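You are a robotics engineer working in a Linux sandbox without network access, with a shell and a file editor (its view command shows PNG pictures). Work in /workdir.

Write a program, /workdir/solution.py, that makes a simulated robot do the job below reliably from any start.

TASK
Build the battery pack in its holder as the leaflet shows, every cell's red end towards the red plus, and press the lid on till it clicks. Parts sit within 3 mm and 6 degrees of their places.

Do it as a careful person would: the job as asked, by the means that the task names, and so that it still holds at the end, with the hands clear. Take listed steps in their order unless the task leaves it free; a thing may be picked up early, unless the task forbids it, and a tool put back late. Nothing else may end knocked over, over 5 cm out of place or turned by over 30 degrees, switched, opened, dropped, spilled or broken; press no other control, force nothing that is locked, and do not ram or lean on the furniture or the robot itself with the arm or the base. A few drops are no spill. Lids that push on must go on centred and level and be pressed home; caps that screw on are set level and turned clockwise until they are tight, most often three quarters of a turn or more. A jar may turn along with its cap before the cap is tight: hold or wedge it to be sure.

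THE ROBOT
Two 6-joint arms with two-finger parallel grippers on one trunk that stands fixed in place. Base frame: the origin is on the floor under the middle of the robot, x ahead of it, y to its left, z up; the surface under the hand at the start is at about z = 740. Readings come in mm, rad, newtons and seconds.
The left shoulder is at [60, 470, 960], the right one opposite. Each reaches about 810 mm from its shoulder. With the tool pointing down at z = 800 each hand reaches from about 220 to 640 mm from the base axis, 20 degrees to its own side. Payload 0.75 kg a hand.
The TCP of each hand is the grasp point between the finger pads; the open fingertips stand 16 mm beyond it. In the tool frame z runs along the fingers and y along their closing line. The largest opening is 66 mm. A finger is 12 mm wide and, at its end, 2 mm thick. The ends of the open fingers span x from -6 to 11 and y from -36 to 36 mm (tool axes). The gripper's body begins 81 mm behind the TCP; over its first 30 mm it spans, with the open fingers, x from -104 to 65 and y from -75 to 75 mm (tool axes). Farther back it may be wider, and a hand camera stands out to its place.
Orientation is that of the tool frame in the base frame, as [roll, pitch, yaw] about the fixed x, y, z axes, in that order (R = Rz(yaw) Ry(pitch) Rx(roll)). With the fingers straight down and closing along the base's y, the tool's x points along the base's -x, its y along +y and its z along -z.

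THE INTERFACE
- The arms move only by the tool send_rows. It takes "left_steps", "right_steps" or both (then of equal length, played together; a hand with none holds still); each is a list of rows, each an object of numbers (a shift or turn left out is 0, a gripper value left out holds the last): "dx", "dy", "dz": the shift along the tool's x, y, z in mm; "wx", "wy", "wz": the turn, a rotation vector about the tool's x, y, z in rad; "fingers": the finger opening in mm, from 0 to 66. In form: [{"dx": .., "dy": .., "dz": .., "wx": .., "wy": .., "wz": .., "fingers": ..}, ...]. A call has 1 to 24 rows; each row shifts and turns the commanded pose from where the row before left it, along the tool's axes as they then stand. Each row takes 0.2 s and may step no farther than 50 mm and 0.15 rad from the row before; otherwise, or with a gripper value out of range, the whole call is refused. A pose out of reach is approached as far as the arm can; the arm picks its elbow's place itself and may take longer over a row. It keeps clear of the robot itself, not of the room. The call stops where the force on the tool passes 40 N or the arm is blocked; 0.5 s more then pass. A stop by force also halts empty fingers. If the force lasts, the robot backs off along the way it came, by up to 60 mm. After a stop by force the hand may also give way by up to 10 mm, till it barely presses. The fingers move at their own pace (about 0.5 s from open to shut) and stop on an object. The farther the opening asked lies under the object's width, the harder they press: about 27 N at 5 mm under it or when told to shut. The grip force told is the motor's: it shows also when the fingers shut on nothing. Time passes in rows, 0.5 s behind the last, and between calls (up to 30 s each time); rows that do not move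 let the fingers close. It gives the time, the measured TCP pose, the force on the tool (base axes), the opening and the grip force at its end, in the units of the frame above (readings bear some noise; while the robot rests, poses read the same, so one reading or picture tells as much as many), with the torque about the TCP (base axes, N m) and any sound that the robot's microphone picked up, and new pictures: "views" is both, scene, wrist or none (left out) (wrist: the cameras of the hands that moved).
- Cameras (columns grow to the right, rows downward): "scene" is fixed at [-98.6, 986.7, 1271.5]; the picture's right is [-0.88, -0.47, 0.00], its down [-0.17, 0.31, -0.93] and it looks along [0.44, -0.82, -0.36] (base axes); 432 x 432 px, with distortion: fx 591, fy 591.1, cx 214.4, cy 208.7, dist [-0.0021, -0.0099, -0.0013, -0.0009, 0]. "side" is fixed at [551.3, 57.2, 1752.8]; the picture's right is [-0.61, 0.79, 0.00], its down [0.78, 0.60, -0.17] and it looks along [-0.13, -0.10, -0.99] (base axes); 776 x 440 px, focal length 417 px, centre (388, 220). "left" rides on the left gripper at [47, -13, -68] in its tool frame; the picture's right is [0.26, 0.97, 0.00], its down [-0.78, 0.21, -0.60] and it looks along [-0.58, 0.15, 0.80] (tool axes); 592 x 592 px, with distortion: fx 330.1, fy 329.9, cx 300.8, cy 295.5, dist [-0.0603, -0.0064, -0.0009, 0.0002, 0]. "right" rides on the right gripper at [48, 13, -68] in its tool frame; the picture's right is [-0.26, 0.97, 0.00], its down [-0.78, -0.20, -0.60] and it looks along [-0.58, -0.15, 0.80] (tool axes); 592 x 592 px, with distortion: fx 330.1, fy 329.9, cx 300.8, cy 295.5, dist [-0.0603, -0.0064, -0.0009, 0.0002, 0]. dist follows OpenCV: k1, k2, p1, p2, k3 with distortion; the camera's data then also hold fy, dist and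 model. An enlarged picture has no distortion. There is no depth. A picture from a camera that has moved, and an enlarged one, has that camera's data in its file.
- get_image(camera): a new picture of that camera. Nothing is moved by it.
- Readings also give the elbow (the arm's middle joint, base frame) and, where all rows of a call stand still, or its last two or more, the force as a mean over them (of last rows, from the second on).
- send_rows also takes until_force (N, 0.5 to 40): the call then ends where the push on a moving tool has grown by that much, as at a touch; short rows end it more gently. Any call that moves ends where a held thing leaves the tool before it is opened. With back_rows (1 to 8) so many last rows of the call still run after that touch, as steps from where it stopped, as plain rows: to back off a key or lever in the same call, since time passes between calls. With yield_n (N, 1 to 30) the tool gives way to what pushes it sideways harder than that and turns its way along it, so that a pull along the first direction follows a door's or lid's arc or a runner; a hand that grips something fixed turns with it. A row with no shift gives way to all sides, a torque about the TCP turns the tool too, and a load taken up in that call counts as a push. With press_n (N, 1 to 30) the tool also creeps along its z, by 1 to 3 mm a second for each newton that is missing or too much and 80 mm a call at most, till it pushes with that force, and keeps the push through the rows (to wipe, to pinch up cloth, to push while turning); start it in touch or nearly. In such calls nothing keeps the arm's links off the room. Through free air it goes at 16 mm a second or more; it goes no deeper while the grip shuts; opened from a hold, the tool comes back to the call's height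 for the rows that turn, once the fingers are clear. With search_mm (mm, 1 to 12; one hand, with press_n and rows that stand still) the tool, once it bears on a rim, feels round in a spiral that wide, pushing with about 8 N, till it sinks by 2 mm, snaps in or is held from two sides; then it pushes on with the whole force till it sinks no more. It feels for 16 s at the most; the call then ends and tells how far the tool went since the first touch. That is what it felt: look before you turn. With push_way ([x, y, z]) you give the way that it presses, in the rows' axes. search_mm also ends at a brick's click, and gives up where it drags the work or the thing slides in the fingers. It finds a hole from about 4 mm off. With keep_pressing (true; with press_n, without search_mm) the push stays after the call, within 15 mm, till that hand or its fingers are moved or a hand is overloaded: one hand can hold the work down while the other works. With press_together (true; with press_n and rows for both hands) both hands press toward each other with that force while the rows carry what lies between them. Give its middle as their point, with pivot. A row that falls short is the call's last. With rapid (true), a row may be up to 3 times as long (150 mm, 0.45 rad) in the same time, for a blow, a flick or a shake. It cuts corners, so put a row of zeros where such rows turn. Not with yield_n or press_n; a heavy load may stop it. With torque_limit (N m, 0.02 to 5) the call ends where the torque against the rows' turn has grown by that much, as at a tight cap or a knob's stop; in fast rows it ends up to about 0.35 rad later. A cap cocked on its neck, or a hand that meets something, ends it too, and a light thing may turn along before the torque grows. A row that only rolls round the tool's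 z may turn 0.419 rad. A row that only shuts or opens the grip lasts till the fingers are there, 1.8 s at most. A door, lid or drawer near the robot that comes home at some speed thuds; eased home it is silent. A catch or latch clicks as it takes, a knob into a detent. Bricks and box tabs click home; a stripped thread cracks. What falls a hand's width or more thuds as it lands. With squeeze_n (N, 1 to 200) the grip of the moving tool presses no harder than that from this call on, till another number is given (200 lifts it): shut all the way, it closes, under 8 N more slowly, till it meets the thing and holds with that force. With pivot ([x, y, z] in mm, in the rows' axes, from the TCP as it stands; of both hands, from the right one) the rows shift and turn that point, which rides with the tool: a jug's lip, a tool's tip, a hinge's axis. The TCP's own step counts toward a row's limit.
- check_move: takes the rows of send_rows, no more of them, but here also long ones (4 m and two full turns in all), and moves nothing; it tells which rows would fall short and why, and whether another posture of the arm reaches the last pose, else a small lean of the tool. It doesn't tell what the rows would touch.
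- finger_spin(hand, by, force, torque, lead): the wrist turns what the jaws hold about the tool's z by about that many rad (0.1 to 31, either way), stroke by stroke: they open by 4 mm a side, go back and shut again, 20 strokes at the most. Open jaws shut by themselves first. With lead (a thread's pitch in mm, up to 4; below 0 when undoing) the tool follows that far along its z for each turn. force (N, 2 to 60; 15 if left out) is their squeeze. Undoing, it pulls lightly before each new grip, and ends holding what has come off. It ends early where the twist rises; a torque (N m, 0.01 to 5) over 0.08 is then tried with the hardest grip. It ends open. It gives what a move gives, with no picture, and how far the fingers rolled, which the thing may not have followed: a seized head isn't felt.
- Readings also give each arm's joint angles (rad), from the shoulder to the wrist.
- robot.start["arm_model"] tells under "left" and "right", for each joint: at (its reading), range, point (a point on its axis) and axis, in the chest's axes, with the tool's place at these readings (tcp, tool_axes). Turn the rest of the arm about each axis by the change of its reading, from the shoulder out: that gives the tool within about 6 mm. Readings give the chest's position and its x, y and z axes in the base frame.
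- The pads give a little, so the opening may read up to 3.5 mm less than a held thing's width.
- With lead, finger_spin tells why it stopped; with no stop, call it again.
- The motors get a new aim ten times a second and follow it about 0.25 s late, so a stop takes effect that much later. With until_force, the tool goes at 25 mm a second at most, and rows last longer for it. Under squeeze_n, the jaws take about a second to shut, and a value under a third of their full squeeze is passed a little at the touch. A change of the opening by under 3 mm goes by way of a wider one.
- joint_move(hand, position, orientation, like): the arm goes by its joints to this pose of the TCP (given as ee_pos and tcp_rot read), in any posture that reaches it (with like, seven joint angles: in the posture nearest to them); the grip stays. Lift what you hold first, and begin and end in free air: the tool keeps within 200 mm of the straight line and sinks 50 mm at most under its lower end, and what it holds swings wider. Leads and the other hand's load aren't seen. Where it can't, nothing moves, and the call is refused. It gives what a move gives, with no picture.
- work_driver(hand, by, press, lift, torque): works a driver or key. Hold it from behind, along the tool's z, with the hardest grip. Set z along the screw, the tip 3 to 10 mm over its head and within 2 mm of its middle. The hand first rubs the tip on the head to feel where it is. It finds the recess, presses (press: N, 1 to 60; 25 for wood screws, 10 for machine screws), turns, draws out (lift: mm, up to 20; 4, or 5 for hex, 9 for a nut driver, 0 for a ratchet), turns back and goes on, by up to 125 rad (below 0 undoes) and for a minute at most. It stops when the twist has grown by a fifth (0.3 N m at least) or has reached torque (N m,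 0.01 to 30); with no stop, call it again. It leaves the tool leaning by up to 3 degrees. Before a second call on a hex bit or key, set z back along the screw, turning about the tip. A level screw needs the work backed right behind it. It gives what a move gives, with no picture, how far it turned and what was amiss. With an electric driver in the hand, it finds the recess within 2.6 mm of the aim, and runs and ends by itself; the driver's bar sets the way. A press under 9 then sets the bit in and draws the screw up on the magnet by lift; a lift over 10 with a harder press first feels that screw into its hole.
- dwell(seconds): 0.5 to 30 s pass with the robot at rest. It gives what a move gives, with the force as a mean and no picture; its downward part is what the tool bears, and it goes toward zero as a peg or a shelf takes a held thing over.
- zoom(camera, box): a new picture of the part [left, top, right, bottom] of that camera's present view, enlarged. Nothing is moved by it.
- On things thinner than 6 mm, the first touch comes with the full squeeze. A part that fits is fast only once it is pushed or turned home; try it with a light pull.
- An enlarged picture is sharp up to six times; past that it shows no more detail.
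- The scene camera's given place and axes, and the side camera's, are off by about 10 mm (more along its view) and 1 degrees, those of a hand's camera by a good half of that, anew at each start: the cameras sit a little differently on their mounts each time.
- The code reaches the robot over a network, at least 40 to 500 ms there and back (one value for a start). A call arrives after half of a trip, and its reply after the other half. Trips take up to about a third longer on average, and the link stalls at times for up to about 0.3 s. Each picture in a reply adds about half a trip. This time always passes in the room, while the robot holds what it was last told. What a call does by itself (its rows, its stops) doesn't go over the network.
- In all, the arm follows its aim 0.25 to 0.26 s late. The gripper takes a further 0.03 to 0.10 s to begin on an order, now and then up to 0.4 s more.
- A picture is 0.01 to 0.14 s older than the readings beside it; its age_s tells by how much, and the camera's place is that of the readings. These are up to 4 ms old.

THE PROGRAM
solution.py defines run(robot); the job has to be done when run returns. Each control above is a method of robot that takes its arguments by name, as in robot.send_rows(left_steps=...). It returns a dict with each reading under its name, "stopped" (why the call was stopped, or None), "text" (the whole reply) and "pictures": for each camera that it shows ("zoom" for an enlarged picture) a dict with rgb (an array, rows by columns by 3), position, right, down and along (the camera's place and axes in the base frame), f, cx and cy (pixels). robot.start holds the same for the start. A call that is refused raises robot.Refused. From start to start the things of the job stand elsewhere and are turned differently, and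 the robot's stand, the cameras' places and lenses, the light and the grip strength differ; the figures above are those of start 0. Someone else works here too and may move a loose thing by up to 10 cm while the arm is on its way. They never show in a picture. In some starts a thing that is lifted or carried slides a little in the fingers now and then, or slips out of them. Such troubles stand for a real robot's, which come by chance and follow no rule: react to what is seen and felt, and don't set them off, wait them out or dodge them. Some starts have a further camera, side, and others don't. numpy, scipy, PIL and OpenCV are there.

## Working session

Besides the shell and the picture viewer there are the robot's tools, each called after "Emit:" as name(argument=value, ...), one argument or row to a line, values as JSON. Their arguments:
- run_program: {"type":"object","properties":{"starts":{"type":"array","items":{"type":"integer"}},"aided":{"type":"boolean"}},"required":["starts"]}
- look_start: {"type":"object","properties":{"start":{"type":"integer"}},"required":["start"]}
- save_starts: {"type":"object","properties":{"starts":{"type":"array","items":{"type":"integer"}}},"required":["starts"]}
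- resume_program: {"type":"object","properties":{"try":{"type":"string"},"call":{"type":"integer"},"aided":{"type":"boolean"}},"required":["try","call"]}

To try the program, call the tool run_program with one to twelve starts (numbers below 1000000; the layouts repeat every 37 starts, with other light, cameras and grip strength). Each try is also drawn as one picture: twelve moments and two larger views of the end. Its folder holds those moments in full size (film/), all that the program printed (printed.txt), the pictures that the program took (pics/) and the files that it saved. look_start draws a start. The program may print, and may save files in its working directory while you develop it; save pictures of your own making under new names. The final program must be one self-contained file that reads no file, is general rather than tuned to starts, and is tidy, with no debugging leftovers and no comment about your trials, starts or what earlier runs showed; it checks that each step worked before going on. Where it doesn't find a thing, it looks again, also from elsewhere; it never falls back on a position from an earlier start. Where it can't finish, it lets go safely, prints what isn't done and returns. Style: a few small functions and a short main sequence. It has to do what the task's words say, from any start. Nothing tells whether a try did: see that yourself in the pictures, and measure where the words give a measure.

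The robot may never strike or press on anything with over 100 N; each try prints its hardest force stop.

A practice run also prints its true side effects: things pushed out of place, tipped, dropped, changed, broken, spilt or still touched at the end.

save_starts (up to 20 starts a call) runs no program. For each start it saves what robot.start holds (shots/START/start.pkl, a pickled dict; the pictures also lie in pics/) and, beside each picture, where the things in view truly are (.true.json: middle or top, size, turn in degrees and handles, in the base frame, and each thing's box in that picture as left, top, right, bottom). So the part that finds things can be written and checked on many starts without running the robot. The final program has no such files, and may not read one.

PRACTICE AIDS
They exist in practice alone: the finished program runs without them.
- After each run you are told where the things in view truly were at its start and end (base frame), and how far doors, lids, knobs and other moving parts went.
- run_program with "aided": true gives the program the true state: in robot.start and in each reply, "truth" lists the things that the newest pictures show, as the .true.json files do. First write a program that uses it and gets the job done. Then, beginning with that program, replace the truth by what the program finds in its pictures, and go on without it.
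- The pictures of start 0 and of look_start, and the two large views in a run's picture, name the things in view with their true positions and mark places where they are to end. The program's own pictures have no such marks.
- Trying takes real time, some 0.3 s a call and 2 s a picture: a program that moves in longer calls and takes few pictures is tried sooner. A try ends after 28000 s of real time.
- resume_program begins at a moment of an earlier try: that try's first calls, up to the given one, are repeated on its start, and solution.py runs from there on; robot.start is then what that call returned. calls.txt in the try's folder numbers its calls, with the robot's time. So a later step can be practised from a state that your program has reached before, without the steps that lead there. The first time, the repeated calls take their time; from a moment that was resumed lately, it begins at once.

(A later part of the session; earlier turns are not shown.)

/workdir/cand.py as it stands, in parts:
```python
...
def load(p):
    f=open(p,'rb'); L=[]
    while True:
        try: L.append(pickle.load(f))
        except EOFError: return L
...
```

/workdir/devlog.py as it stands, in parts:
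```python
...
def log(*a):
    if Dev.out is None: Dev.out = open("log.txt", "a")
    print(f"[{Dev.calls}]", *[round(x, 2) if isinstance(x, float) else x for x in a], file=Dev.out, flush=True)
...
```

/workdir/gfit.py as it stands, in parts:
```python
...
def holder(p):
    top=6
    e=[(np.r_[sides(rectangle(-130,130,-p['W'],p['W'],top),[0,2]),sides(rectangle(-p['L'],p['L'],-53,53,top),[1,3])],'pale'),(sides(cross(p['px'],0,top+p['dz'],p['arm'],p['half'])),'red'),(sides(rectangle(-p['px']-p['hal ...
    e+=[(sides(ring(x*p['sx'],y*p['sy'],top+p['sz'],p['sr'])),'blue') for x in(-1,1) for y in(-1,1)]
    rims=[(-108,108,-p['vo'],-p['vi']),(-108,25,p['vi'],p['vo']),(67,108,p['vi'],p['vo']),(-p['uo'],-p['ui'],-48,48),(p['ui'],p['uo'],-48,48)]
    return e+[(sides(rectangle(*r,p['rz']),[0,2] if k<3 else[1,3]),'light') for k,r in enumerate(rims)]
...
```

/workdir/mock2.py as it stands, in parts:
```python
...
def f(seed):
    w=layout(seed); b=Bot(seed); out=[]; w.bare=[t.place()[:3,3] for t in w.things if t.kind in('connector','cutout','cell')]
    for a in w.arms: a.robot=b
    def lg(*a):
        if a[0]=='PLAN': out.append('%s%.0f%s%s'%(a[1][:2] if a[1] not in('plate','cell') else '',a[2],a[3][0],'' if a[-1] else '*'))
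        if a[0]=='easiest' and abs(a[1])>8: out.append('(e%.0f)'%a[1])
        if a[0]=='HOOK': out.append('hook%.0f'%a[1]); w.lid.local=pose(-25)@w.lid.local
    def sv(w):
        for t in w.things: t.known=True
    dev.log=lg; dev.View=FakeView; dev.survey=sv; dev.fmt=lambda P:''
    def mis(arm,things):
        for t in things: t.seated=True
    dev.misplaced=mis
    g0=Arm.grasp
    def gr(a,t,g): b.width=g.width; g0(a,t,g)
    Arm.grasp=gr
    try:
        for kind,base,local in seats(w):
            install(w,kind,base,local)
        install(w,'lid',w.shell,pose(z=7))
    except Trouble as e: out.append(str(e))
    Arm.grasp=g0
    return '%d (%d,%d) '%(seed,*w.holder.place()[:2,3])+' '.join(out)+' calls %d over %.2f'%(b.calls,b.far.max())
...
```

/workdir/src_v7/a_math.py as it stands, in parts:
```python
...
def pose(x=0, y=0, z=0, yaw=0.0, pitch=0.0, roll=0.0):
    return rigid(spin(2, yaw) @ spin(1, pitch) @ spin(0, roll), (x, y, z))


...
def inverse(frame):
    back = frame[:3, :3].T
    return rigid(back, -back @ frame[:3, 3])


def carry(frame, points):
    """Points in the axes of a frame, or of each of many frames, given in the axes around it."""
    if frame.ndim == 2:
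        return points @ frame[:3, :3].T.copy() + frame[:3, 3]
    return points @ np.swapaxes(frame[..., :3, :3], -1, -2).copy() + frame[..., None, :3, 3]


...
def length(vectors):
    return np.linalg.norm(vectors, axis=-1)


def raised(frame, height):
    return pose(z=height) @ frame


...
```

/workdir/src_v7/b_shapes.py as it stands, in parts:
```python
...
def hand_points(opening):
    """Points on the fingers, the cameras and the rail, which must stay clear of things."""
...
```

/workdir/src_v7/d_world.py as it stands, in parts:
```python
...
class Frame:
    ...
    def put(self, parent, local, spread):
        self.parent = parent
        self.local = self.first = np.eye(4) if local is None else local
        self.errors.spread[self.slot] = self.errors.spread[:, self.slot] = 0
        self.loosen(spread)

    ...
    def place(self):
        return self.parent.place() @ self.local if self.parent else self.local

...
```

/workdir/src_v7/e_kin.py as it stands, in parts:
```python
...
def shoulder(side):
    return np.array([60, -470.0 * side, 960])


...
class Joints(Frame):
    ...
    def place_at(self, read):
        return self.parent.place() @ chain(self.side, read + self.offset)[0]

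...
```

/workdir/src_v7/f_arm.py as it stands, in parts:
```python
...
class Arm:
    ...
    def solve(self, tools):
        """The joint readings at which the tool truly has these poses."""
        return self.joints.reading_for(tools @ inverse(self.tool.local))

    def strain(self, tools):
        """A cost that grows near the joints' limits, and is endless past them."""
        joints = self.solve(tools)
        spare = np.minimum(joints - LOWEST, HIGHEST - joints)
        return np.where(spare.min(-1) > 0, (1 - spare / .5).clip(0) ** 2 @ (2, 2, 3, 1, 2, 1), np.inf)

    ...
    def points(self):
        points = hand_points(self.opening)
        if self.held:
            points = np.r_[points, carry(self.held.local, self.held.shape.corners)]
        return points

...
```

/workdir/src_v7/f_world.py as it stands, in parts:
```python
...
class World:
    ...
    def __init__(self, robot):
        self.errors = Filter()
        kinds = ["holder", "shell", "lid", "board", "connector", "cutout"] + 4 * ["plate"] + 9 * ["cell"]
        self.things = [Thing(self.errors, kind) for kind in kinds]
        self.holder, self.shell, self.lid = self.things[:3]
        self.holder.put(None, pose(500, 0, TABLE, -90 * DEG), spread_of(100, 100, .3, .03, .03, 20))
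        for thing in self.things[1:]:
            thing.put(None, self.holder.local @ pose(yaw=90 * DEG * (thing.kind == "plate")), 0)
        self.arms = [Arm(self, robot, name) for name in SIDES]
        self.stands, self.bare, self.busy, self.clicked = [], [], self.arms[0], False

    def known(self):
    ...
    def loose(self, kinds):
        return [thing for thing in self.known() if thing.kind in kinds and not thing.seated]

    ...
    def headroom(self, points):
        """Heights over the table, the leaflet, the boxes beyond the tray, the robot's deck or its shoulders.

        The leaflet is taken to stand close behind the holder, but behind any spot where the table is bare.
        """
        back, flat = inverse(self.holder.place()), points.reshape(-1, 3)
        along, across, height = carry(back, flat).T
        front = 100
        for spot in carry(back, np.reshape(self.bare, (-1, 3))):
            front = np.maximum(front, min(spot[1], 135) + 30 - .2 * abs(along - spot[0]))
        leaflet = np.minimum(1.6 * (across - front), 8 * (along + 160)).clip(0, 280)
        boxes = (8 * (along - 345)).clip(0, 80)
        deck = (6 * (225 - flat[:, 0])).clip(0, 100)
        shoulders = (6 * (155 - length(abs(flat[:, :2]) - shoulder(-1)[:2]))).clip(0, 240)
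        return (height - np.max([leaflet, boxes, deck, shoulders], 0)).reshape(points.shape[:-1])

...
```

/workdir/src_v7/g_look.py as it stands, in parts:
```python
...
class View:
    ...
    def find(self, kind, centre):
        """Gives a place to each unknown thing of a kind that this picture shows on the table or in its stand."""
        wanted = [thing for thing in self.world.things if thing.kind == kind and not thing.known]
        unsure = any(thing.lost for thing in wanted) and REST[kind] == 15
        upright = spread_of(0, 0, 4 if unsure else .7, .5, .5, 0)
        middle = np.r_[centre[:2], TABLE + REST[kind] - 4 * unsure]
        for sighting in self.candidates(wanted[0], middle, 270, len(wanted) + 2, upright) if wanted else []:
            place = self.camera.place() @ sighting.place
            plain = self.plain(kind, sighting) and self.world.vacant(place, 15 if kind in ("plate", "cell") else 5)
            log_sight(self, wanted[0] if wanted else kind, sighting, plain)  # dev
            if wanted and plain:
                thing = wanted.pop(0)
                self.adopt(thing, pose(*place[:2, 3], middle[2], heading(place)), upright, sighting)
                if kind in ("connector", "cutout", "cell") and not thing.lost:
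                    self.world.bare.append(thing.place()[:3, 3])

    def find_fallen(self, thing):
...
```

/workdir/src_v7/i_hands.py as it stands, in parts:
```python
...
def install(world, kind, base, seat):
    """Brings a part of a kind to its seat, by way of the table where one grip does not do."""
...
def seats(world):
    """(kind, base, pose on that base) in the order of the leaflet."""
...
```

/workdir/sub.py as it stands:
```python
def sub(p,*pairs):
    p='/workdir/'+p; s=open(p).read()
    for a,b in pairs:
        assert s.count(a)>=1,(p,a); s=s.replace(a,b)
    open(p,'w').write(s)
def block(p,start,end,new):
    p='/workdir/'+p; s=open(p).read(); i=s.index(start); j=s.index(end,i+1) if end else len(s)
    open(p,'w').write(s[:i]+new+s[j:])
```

View /workdir/tmp/m.png

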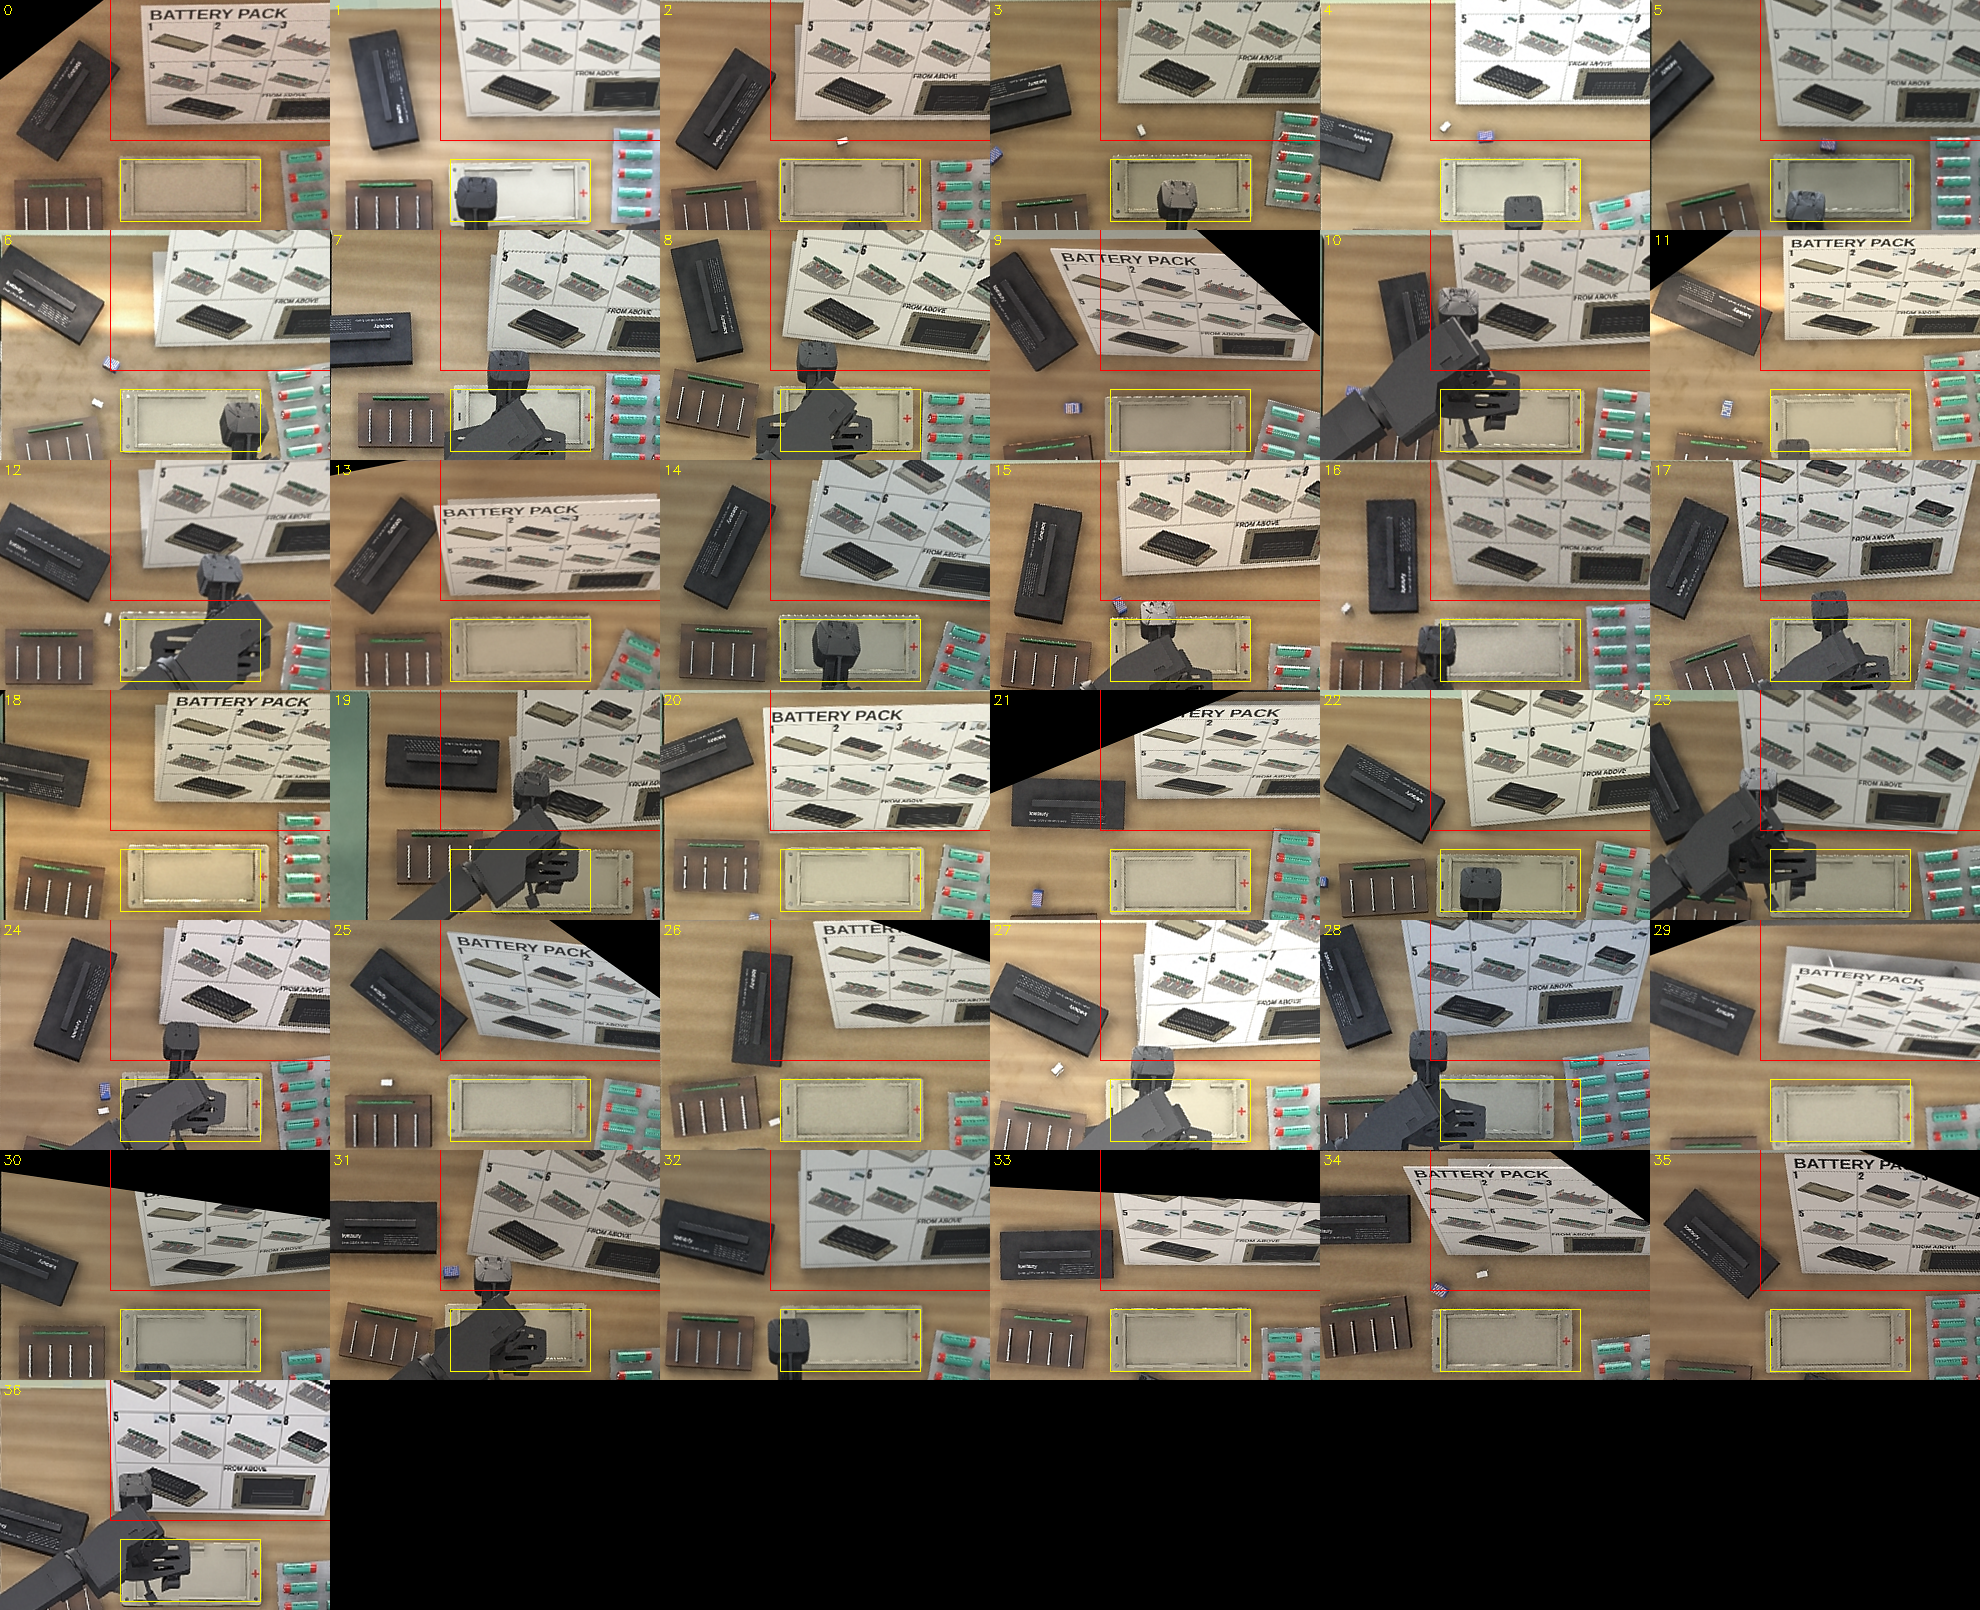

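```bash
cd /workdir && cat > e2.py <<'EOF'
from sub import *
block('src/f_arm.py','    def points(self):','    def travel','''    def points(self):
        """Points on the hand, and along the edges of what it holds."""
        if not self.held:
            return hand_points(self.opening)
        corners = self.held.shape.corners
        edges = np.linspace(corners, corners * (-1, 1, 1), 4).reshape(-1, 3)
        return np.r_[hand_points(self.opening), carry(self.held.local, edges)]

    def climb(self, stations):
        """Tool poses that lead up, over some stations and down to the last of them, and their cost."""
        legs = itertools.pairwise(self.solve(np.array(stations)))
        path = np.concatenate([np.linspace(a, b, int(abs(b - a).max() / .09) + 1, endpoint=False) for a, b in legs])
        tools = np.array([self.joints.place_at(joints) @ self.tool.local for joints in path] + stations[-1:])
        lifts = maximum_filter1d((55 - self.world.headroom(carry(tools, self.points())).min(1)).clip(0), 3)
        poses = [raised(tools[0], lift) for lift in np.arange(20, lifts[0], 20)]
        poses += [raised(tool, lift) for tool, lift in zip(tools, lifts)]
        poses = np.array(poses + [raised(tools[-1], lift) for lift in np.arange(0, lifts[-1], 20)[::-1]])
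        beyond = np.isinf(self.strain(poses)).sum()
        return poses, length(np.diff(poses[:, :3, 3], axis=0)).sum() + 4 * lifts.max() + 30 * beyond

    def route(self, goal):
        """The best way to a pose. It may draw back towards the robot at either end, to pass before the leaflet."""
        start, routes = self.tool.place(), []
        for first, last in itertools.product((0, 90, 180), repeat=2):
            stations = [pose(x=-back) @ start for back in range(0, first + 1, 45)]
            stations += [pose(x=-back) @ goal for back in range(last, -1, -45)]
            if first + last == 0 or routes[0][0][:, 2, 3].max() > max(start[2, 3], goal[2, 3]) + 60:
                routes.append(self.climb(stations))
        return min(routes, key=lambda route: route[1])[0]

''')
block('src/f_world.py','    def headroom','    def clearance','''    def headroom(self, points):
        """Heights over the table, the leaflet, the boxes beyond the tray, the robot's deck or its shoulders."""
        back, flat = inverse(self.holder.place()), points.reshape(-1, 3)
        along, across, height = carry(back, flat).T
        front, flank = 100, -220
        for spot in carry(back, np.reshape(self.bare, (-1, 3))):
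            if spot[1] > 150:
                flank = max(flank, min(spot[0] + 5, -160))
            else:
                front = np.maximum(front, min(spot[1], 135) + 30 - .2 * abs(along - spot[0]))
        leaflet = np.minimum(1.6 * (across - front), 20 * (along - flank)).clip(0, 280)
        boxes = (8 * (along - 345)).clip(0, 80)
        deck = (6 * (225 - flat[:, 0])).clip(0, 100)
        shoulders = (6 * (155 - length(abs(flat[:, :2]) - shoulder(-1)[:2]))).clip(0, 240)
        return (height - np.max([leaflet, boxes, deck, shoulders], 0)).reshape(points.shape[:-1])

''')
EOF
python - <<'EOF'
import pickle,numpy as np
L=pickle.load(open('/workdir/lay.pkl','rb'))
for s in range(37):
    hx,hy=L[s]['holder']; x,y,a=L[s]['lid']; a=np.radians(a); R=np.array([[np.cos(a),-np.sin(a)],[np.sin(a),np.cos(a)]])
    C=np.array([[110,48],[110,-48],[-110,48],[-110,-48]])@R.T+(x,y); A=np.c_[hy-C[:,1],C[:,0]-hx-2].round().astype(int); A=A[np.argsort(-A[:,0])][:2]
    o=[(t['name'].split()[-1][:3],int(hy-t['centre'][1]),int(t['centre'][0]-hx-2)) for t in L[s]['things'] if t['centre'][0]-hx>100 and 'plate' not in t['name'] and 'board' not in t['name']]
    print(s,A.tolist(),o)
EOF
```

```text
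0 [[-135, 234], [-214, 287]] []
1 [[-195, 111], [-236, 327]] []
2 [[-146, 225], [-228, 276]] []
3 [[-221, 148], [-242, 241]] [('cut', -82, 109)]
4 [[-234, 109], [-261, 17]] [('con', -47, 103), ('cut', -128, 123)]
5 [[-258, 216], [-324, 285]] []
6 [[-179, 236], [-229, 154]] [('con', -165, 110)]
7 [[-222, 105], [-227, 201]] []
8 [[-201, 133], [-252, 347]] []
9 [[-192, 166], [-272, 113]] []
10 [[-142, 117], [-184, 333]] []
11 [[-133, 226], [-171, 138]] []
12 [[-157, 169], [-202, 84]] []
13 [[-159, 244], [-235, 303]] []
14 [[-146, 275], [-232, 316]] []
15 [[-192, 271], [-235, 56]] []
16 [[-174, 75], [-179, 295]] []
17 [[-226, 258], [-313, 56]] []
18 [[-215, 231], [-233, 137]] []
19 [[-56, 274], [-61, 178]] []
20 [[-202, 233], [-235, 323]] []
21 [[-107, 201], [-110, 105]] []
22 [[-127, 169], [-172, 85]] []
23 [[-265, 122], [-351, 79]] []
24 [[-149, 290], [-223, 82]] []
25 [[-103, 175], [-162, 99]] []
26 [[-114, 304], [-139, 85]] []
27 [[-131, 193], [-172, 106]] []
28 [[-237, 145], [-313, 351]] []
29 [[-166, 211], [-201, 121]] []
30 [[-229, 157], [-263, 67]] []
31 [[-157, 262], [-158, 166]] [('con', -129, 125)]
32 [[-153, 219], [-175, 126]] []
33 [[-133, 122], [-134, 218]] []
34 [[-186, 194], [-187, 290]] [('con', -125, 102), ('cut', -41, 133)]
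35 [[-109, 157], [-173, 86]] []
36 [[-207, 118], [-234, 26]] []
```

```bash
cd /workdir && python e2.py && cat > e2.py <<'EOF'
from sub import *
sub('src/f_world.py',('''        front, flank = 100, -220
        for spot in carry(back, np.reshape(self.bare, (-1, 3))):
            if spot[1] > 150:
                flank = max(flank, min(spot[0] + 5, -160))
            else:
                front = np.maximum(front, min(spot[1], 135) + 30 - .2 * abs(along - spot[0]))
''','''        front = 100
        for spot in carry(back, np.reshape(self.bare, (-1, 3))):
            front = np.maximum(front, min(spot[1], 135) + 30 - .2 * abs(along - spot[0]))
'''),('(along - flank)','(along - self.flank)'),
('''        self.stands, self.bare, self.busy, self.clicked = [], [], self.arms[0], False
''','''        self.busy, self.clicked = self.arms[0], False
        self.stands, self.bare, self.flank = [], [], -220
'''),
('''    def headroom(self''','''    def bound_leaflet(self, thing):
        """The leaflet is taken to stand as close as it can: beside the lid, and behind the small parts."""
        if thing is self.lid:
            corners = carry(inverse(self.holder.place()) @ thing.place(), thing.shape.corners)
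            self.flank = np.clip(corners[:, 0].max() + 10, -220, -160)
        elif thing.kind in ("connector", "cutout", "cell"):
            self.bare.append(thing.place()[:3, 3])

    def headroom(self'''))
sub('src/g_look.py',('''                if kind in ("connector", "cutout", "cell") and not thing.lost:
                    self.world.bare.append(thing.place()[:3, 3])
''','''                if not thing.lost:
                    self.world.bound_leaflet(thing)
'''))
sub('mock2.py',("; w.bare=[t.place()[:3,3] for t in w.things if t.kind in('connector','cutout','cell')]","; [w.bound_leaflet(t) for t in w.things]"),
('''        for kind,base,local in seats(w):
            install(w,kind,base,local)
''','''        for k,(kind,base,local) in enumerate(seats(w)):
            if k>=int(os.environ.get('FROM',0)): install(w,kind,base,local)
            else: t=w.loose([kind])[0]; t.put(base,local,0); t.seated=True
'''),
("        if a[0]=='HOOK'","        if a[0]=='route' and (a[1]>110 or a[2]): out.append('<%.0f,%d,%d>'%a[1:])\n        if a[0]=='HOOK'"))
sub('src/f_arm.py',('''        return min(routes, key=lambda route: route[1])[0]
''','''        best = min(range(len(routes)), key=lambda k: routes[k][1]); log("route", routes[best][0][:, 2, 3].max() - max(start[2, 3], goal[2, 3]), best, np.isinf(self.strain(routes[best][0])).sum())  # dev
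        return min(routes, key=lambda route: route[1])[0]
'''))
EOF
python e2.py; time FROM=17 timeout 570 python mock2.py | cut -c1-170
```

```text
0 (509,-9) li13l* <234,3,5> li3l calls 57 over 0.06
1 (559,44) li5l <144,0,0> calls 28 over 0.00
2 (559,40) li19l* (e9) <216,3,9> li3l calls 62 over 0.07
3 (508,-109) li13l* <39,3,0> li2r calls 49 over 0.00
4 (559,93) li4l calls 26 over 0.00
5 (558,42) li18l* <79,3,0> li3l calls 57 over 0.00
6 (510,38) liinfl hook-3 li7l calls 46 over 0.00
7 (509,40) li9l <57,3,0> calls 31 over 0.00
8 (509,90) li3l <113,3,0> calls 28 over 0.00
9 (459,-60) li6l <117,3,0> calls 34 over 0.00
10 (459,-10) li3l <142,0,0> calls 30 over 0.00
11 (460,-60) liinfl hook-5 li12l <106,3,5> calls 42 over 0.07
12 (459,40) li3l <98,3,0> calls 30 over 0.00
13 (510,-10) li14l* <70,6,0> li3l calls 53 over 0.00
14 (558,91) li15l* <277,3,7> li6l calls 58 over 0.08
15 (457,-59) li11l* <113,0,0> li3r <133,0,0> calls 59 over 0.00
16 (509,-10) li3l <129,0,0> calls 33 over 0.00
17 (459,40) li8l <28,7,0> calls 30 over 0.02
18 (509,90) liinfl hook-6 li3l <67,3,0> calls 46 over 0.00
19 (460,61) liinfl hook-5 li10l <14,4,0> <189,3,4> calls 47 over 0.07
20 (509,-111) liinfl hook-3 li12l* <95,3,0> li2r calls 69 over 0.00
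21 (460,40) li6l <163,3,2> calls 29 over 0.04
22 (509,-10) liinfl hook-6 li7l calls 46 over 0.00
23 (458,-104) li4l <141,0,0> calls 52 over 0.00
24 (461,-110) li12l* <265,0,5> li2r <130,0,0> calls 54 over 0.07
25 (509,-62) liinfl hook7 liinfl hook-6 li7l <124,0,0> calls 54 over 0.17
26 (457,-8) li5l <296,0,0> calls 31 over 0.00
27 (462,-56) liinfl hook-6 li7l calls 44 over 0.00
28 (461,-114) li5l <154,0,0> calls 30 over 0.00
29 (511,-8) liinfl hook-5 li9l calls 40 over 0.00
30 (459,39) li2l <65,3,0> calls 31 over 0.00
31 (457,-11) li17l* <100,3,0> li3r <142,0,0> calls 56 over 0.00
32 (509,-112) liinfl hook-3 liinfl hook-6 li11l* li2r calls 82 over 0.04
33 (559,-60) liinfl hook-3 li22l* <100,3,8> li4r calls 67 over 0.10
34 (509,88) liinfl hook-5 li10l <45,3,0> calls 41 over 0.01
35 (507,-10) liinfl hook-5 li6l <114,0,0> calls 47 over 0.00
36 (459,40) li1l <62,3,0> calls 31 over 0.00
real	1m26.049s
user	2m16.494s
sys	0m21.249s
```

```bash
cd /workdir && ls && wc -l src/*.py && cat mk.sh && cat m3.py
```

```text
a15.py
a16.py
a17.py
b1.py
b10.py
b2.py
b3.py
b4.py
b5.py
b6.py
b7.py
b8.py
b9.py
ba.pkl
ba.py
ba2.py
ba3.py
ba3x.py
ba4.py
c1.py
c10.py
c11.py
c2.py
c3.py
c4.py
c5.py
c6.py
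c7.py
c8.py
c9.py
cal1.py
cand.py
cmp.py
crop.py
dev.py
devlog.py
e1.py
e2.py
ex.py
feat.py
feat2.py
fr.py
geo.pkl
geo.py
gfit.py
hist.py
ins.py
ins2.py
ins3.py
kin.py
lay.pkl
lay.py
lay2.py
lays.py
lfit.py
lg.sh
m1.py
m2.py
m3.py
m4.py
m5.py
m6.py
m7.py
mk.sh
mock.py
mock2.py
mont.py
old
orth.py
p1.py
p2.py
pics
plant.py
replay.py
rs.py
runs
s1.py
sec.py
shots
show.py
slide.py
solution.py
src
src_v1
src_v2
src_v3
src_v4
src_v5
src_v6
src_v7
st.py
start0
sub.py
t.py
t10.py
t11.py
t12.py
t13.py
t14.py
t15.py
t16.py
t2.py
t3.py
t4.py
t5.py
t6.py
t7.py
t8.py
t9.py
tmp
top.py
top2.py
tp2.py
tplan.py
tr.py
tri.py
tsim.py
z.py
   97 src/a_math.py
  154 src/b_shapes.py
  265 src/c_sight.py
  109 src/d_world.py
   78 src/e_kin.py
  203 src/f_arm.py
   72 src/f_world.py
  278 src/g_look.py
  103 src/h_plan.py
  329 src/i_hands.py
   32 src/j_main.py
 1720 total
#!/bin/bash
# mk.sh [devmain.py [upto [checkpoint]]] : dev build with that main; without argument the final build
cd /workdir
if [ -n "$1" ]; then (cat src/*.py devlog.py; echo "UPTO = ${2:-99}; RESUME = '$3'"; cat $1) > solution.py; else cat src/*.py | grep -v '# dev$' > solution.py; fi
python -c "import ast;ast.parse(open('solution.py').read())"
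def run(robot):
    robot = Spy(robot); done = 0
    try:
        if RESUME:
            world = restore(robot, RESUME); done = sum(t.seated for t in world.things); Dev.calls = int(RESUME.split("ck")[-1][:-4])
        else:
            world = World(robot)
            calibration = Calibration(world)
            for arm in world.arms: calibration.learn(arm)
            survey(world)
            checkpoint(world, "surveyed"); report(world)
        for k, (kind, base, local) in enumerate(seats(world)):
            if done <= k < UPTO:
                install(world, kind, base, local)
                checkpoint(world, kind)
        if UPTO > 17:
            log("INSPECT")
            inspect(world)
            install(world, "lid", world.shell, pose(z=7)); checkpoint(world, "lid")
    except Exception: print(traceback.format_exc()[-300:]); log(traceback.format_exc())
    try: finish(world)
    except Exception: log(traceback.format_exc())
    report(world); print("seated", sum(t.seated for t in world.things), "calls", Dev.calls)
```

```bash
cd /workdir && cat src/f_arm.py src/f_world.py
```

```text
# ---------------------------------------------------------------- moving an arm

SAG = np.array([1, 1.024, 1, 1, 1, 1])
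CREEP = np.array([.04, .016, .14, .02, .08, .01])
NUDGES = rigid(np.broadcast_to(np.eye(3), (15 * 15 * 25, 3, 3)), np.mgrid[-7:8, -7:8, -20:5].reshape(3, -1).T)
WEIGHTS = np.array([1, 1, .4, 50, 50, 40])
PLAY = spread_of(.3, .3, .3, .09, .09, .09)
PINCHED = spread_of(1.8, .3, .6, 1.5, 1, .5)
ROW = ("dx", "dy", "dz", "wx", "wy", "wz")


def slack(joints):
    """How far friction keeps each joint from its aim."""
    return 1e-3 * np.array([3.1, 14.2 + 12.6 * joints[1], 8.7, 2.8, 5.2, 4.2])


class Arm:
    """An arm with soft joints, which stick within some slack of their aim and creep from there."""

    def __init__(self, world, robot, name):
        self.world, self.robot, self.name, self.side = world, robot, name, SIDES[name]
        tool = read_tool(robot.start, name)
        self.mount = inverse(tool) @ read_camera(robot.start["pictures"][name])
        self.joints = Joints(world.errors, self.side, tool)
        self.tool = Frame(world.errors, self.joints, spread=PLAY)
        self.camera = Frame(world.errors, self.tool, self.mount, spread_of(4, 4, 7, .4, .4, .4))
        self.aim, self.held, self.grips, self.parked, self.failures = self.joints.read, None, None, False, []
        self.note(robot.start)

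    def note(self, reply):
        read = joints_for(self.side, read_tool(reply, self.name))
        self.tool.fade(np.exp(-length(read - self.joints.read) / .8), PLAY)
        self.joints.read, self.reply, self.opening = read, reply, reply[self.name + "_opening"]
        self.tool.shape = hand_shape(round(self.opening, 1))

    def solve(self, tools):
        """The joint readings at which the tool truly has these poses."""
        return self.joints.reading_for(tools @ inverse(self.tool.local))

    def strain(self, tools):
        """A cost that grows near the joints' limits, and is endless past them."""
        joints = self.solve(tools)
        spare = np.minimum(joints - LOWEST, HIGHEST - joints)
        return np.where(spare.min(-1) > 0, (1 - spare / .5).clip(0) ** 2 @ (2, 2, 3, 1, 2, 1), np.inf)

    def rows(self, aim):
        for count in itertools.count(1):
            poses = [chain(self.side, joints)[0] for joints in np.linspace(self.aim, aim, count + 1)]
            steps = np.array([between(*pair) for pair in itertools.pairwise(poses)])
            if length(steps[:, :3]).max() < 45 and length(steps[:, 3:]).max() < .14:
                self.aim = aim
                return [dict(zip(ROW, step)) for step in steps.round(6).tolist()]

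    def send(self, rows, **options):
        """Plays rows, and tells whether they ran to their end."""
        for first in range(0, len(rows), 24):
            self.note(self.robot.send_rows(**{self.name + "_steps": rows[first:first + 24]}, **options))
            if self.reply["stopped"]:
                self.aim = self.joints.read
                return False
        return True

    def follow(self, path, free=True):
        """Leads the joints through readings, each aim set beyond them by the slack."""
        rows, last = [], self.joints.read
        start = last  # dev
        for joints in path:
            way = np.sign(joints - last) * (abs(joints - last) > 1.5e-3)
            taut, aim = (np.where(way, (at + way * slack(at)) / SAG, self.aim) for at in (last, joints))
            if abs(taut - self.aim).max() > .008 and abs(joints - last).max() < .08:
                rows += self.rows(taut)
            rows += self.rows(aim)
            last = np.where(way, joints, last)
        ended = self.send(rows)
        log_move(self, start, last, "F", way < 0, way != 0, free)  # dev
        if ended and free:
            miss = (self.joints.read - last) * abs(way)
            self.aim = self.aim + miss - .4 * miss.clip(-.015, .015)
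        return ended

    def glide(self, *goals, free=True):
        """Goes straight from pose to pose."""
        poses = []
        for start, goal in itertools.pairwise((self.tool.place(), *goals)):
            twist = between(start, goal)
            count = int(max(length(twist[:3]), 100 * length(twist[3:])) / 6) + 1
            poses += [start @ nudge(twist * share) for share in np.linspace(0, 1, count + 1)[1:]]
        return self.follow(self.solve(np.array(poses)), free)

    def lift(self, height):
        """Goes straight up; the first stretch may still be in touch with something."""
        start = self.tool.place()
        self.glide(raised(start, 14), free=False)
        self.glide(raised(start, height))

    def shift(self, frame, goal, free=True):
        """Takes a frame on the tool to a pose close by. The aim does not turn, which would jolt the arm."""
        start, room = self.joints.read, slack(self.joints.read)
        effect = adjoint(inverse(frame.place())) @ self.joints.motion()[:, self.joints.slot] * WEIGHTS[:, None]
        aims = joints_for(self.side, NUDGES @ chain(self.side, self.aim)[0])
        pulls = aims * SAG - start
        moves = pulls - (1 - CREEP) * pulls.clip(-room, room)
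        unsure = .11 * (pulls.clip(-room, room) - (self.aim * SAG - start).clip(-room, room))
        misses = moves @ effect.T - between(frame.place(), goal) * WEIGHTS
        best = (length(misses) ** 2 + unsure ** 2 @ (effect ** 2).sum(0)).argmin()
        ended = self.send(self.rows(aims[best]))
        log_move(self, start, start + moves[best], "S", moves[best] < 0, abs(pulls[best]) > room, free, between(goal, frame.place())[:3])  # dev
        if ended and free:
            self.aim = self.aim + np.where(abs(pulls[best]) > room, .7, .3) * (self.joints.read - start - moves[best])

    def square(self, frame, goal, tolerance):
        """Comes down on a pose anew till a frame on the tool is turned like it, to within an angle."""
        for _ in range(4):
            log("square", between(frame.place(), goal) / [1, 1, 1, DEG, DEG, DEG])  # dev
            miss = between(frame.place(), goal)
            if self.reply["stopped"] or length(miss[3:] * (.3, .5, 1)) < tolerance and length(miss[:3]) < 6:
                return
            tool = goal @ inverse(frame.place()) @ self.tool.place()
            self.glide(raised(tool, 7), tool)

    def approach(self, frame, goal, tolerance):
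        """Lets a frame on the tool down to a pose in short steps; gives how far off it ends sideways."""
        for _ in range(7):
            miss = frame.place()[:3, 3] - goal[:3, 3]
            if self.reply["stopped"] or miss[2] < 1.2 and (length(miss[:2]) < tolerance or miss[2] < -1.2):
                break
            self.shift(frame, raised(goal, max(0, miss[2] - 3)))
        return length((frame.place() - goal)[:2, 3])

    def points(self):
        """Points on the hand, and along the edges of what it holds."""
        if not self.held:
            return hand_points(self.opening)
        corners = self.held.shape.corners
        edges = np.linspace(corners, corners * (-1, 1, 1), 4).reshape(-1, 3)
        return np.r_[hand_points(self.opening), carry(self.held.local, edges)]

    def climb(self, stations):
        """Tool poses that lead up, over some stations and down to the last of them, and their cost."""
        legs = itertools.pairwise(self.solve(np.array(stations)))
        path = np.concatenate([np.linspace(a, b, int(abs(b - a).max() / .09) + 1, endpoint=False) for a, b in legs])
        tools = np.array([self.joints.place_at(joints) @ self.tool.local for joints in path] + stations[-1:])
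        lifts = maximum_filter1d((55 - self.world.headroom(carry(tools, self.points())).min(1)).clip(0), 3)
        poses = [raised(tools[0], lift) for lift in np.arange(20, lifts[0], 20)]
        poses += [raised(tool, lift) for tool, lift in zip(tools, lifts)]
        poses = np.array(poses + [raised(tools[-1], lift) for lift in np.arange(0, lifts[-1], 20)[::-1]])
        beyond = np.isinf(self.strain(poses)).sum()
        return poses, length(np.diff(poses[:, :3, 3], axis=0)).sum() + 4 * lifts.max() + 30 * beyond

    def route(self, goal):
        """The best way to a pose. It may draw back towards the robot at either end, to pass before the leaflet."""
        start, routes = self.tool.place(), []
        for first, last in itertools.product((0, 90, 180), repeat=2):
            stations = [pose(x=-back) @ start for back in range(0, first + 1, 45)]
            stations += [pose(x=-back) @ goal for back in range(last, -1, -45)]
            if first + last == 0 or routes[0][0][:, 2, 3].max() > max(start[2, 3], goal[2, 3]) + 60:
                routes.append(self.climb(stations))
        best = min(range(len(routes)), key=lambda k: routes[k][1]); log("route", routes[best][0][:, 2, 3].max() - max(start[2, 3], goal[2, 3]), best, np.isinf(self.strain(routes[best][0])).sum())  # dev
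        return min(routes, key=lambda route: route[1])[0]

    def travel(self, goal):
        self.parked = False
        for _ in range(3):
            ended = self.follow(self.solve(self.route(goal)))
            if self.held:
                self.check_hold()
            if ended and length(between(self.tool.place(), goal)[:3]) < 15:
                return
            if not ended:
                self.lift(25)
        self.failures.append(goal)
        raise Setback("an arm is held up")

    def park(self):
        if not self.parked:
            self.travel(pose(290, -400 * self.side, 1000, .3 * self.side) @ DOWN)
            self.parked = True

    def fingers(self, opening):
        if not self.send([{"fingers": float(opening)}]):
            self.send([{"fingers": float(opening)}])

    def grasp(self, thing, grips):
        """Shuts the fingers, which turn a part square to their pads and centre it."""
        self.fingers(0)
        if self.opening > grips.width + 1:
            self.fingers(self.opening + 6)
            raise Setback(f"the fingers closed on more than the {thing.kind}")
        local = inverse(self.tool.place()) @ thing.place() @ grips.axes
        across = np.array([0, np.sign(local[1, 1]), 0])
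        along = local[:3, 0] * (1, 0, 1) / length(local[::2, 0])
        turn = np.c_[along, across, np.cross(along, across)]
        pinched = rigid(turn, TIP - turn @ (carry(inverse(local), TIP) * (1, 0, 1)))
        thing.put(self.tool, pinched @ inverse(grips.axes), grips.spread(PINCHED))
        self.held, self.grips = thing, grips
        log("grasp", thing.kind, self.opening, fmt(inverse(thing.local) @ DOWN), "was", fmt(grips.axes @ inverse(local) @ DOWN))  # dev

    def check_hold(self):
        if self.opening < self.grips.width / 2:
            thing, self.held = self.held, None
            thing.lose()
            raise Setback(f"the {thing.kind} is not in the hand")

# ---------------------------------------------------------------- the table

class World:
    """The things of the job, the two arms, and the room that is left between them."""

    def __init__(self, robot):
        self.errors = Filter()
        kinds = ["holder", "shell", "lid", "board", "connector", "cutout"] + 4 * ["plate"] + 9 * ["cell"]
        self.things = [Thing(self.errors, kind) for kind in kinds]
        self.holder, self.shell, self.lid = self.things[:3]
        self.holder.put(None, pose(500, 0, TABLE, -90 * DEG), spread_of(100, 100, .3, .03, .03, 20))
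        for thing in self.things[1:]:
            thing.put(None, self.holder.local @ pose(yaw=90 * DEG * (thing.kind == "plate")), 0)
        self.arms = [Arm(self, robot, name) for name in SIDES]
        self.busy, self.clicked = self.arms[0], False
        self.stands, self.bare, self.flank = [], [], -220

    def known(self):
        return [thing for thing in self.things if thing.known]

    def loose(self, kinds):
        return [thing for thing in self.known() if thing.kind in kinds and not thing.seated]

    def use(self, arm):
        for other in self.arms:
            if other is not arm:
                other.park()
        self.busy = arm
        return arm

    def bound_leaflet(self, thing):
        """The leaflet is taken to stand as close as it can: beside the lid, and behind the small parts."""
        if thing is self.lid:
            corners = carry(inverse(self.holder.place()) @ thing.place(), thing.shape.corners)
            self.flank = np.clip(corners[:, 0].max() + 10, -220, -160)
        elif thing.kind in ("connector", "cutout", "cell"):
            self.bare.append(thing.place()[:3, 3])

    def headroom(self, points):
        """Heights over the table, the leaflet, the boxes beyond the tray, the robot's deck or its shoulders."""
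        back, flat = inverse(self.holder.place()), points.reshape(-1, 3)
        along, across, height = carry(back, flat).T
        front = 100
        for spot in carry(back, np.reshape(self.bare, (-1, 3))):
            front = np.maximum(front, min(spot[1], 135) + 30 - .2 * abs(along - spot[0]))
        leaflet = np.minimum(1.6 * (across - front), 20 * (along - self.flank)).clip(0, 280)
        boxes = (8 * (along - 345)).clip(0, 80)
        deck = (6 * (225 - flat[:, 0])).clip(0, 100)
        shoulders = (6 * (155 - length(abs(flat[:, :2]) - shoulder(-1)[:2]))).clip(0, 240)
        return (height - np.max([leaflet, boxes, deck, shoulders], 0)).reshape(points.shape[:-1])

    def clearance(self, points, ignored):
        """How far points are from the known things, up to 10 mm. The cutout topples at a touch, so it counts as larger."""
        flat = points.reshape(-1, 3)
        x, y, z = flat.T.astype("f4", order="C")
        gaps = np.full(len(flat), 10.0)
        for thing in self.known():
            if thing not in ignored:
                corners = carry(thing.place(), thing.shape.corners).astype("f4")
                low, high = corners.min(0) - 10, corners.max(0) + 10
                near = np.flatnonzero((z < high[2]) & (x > low[0]) & (x < high[0]) & (y > low[1]) & (y < high[1]))
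                local, margin = carry(inverse(thing.place()), flat[near]).T, 2.5 * (thing.kind == "cutout")
                for faces in thing.shape.faces:
                    gaps[near] = np.minimum(gaps[near], (faces[:, :3] @ local + faces[:, 3:]).max(0) - margin)
        return gaps.reshape(points.shape[:-1])

    def vacant(self, place, margin):
        """Whether a thing may lie here: on the table, and not inside another."""
        middle = place[:3, 3]
        on_table = carry(inverse(self.holder.place()), middle)[1] > -250 and self.headroom(middle) > -60
        return on_table and min(thing.distance(middle) for thing in self.known()) > margin
```

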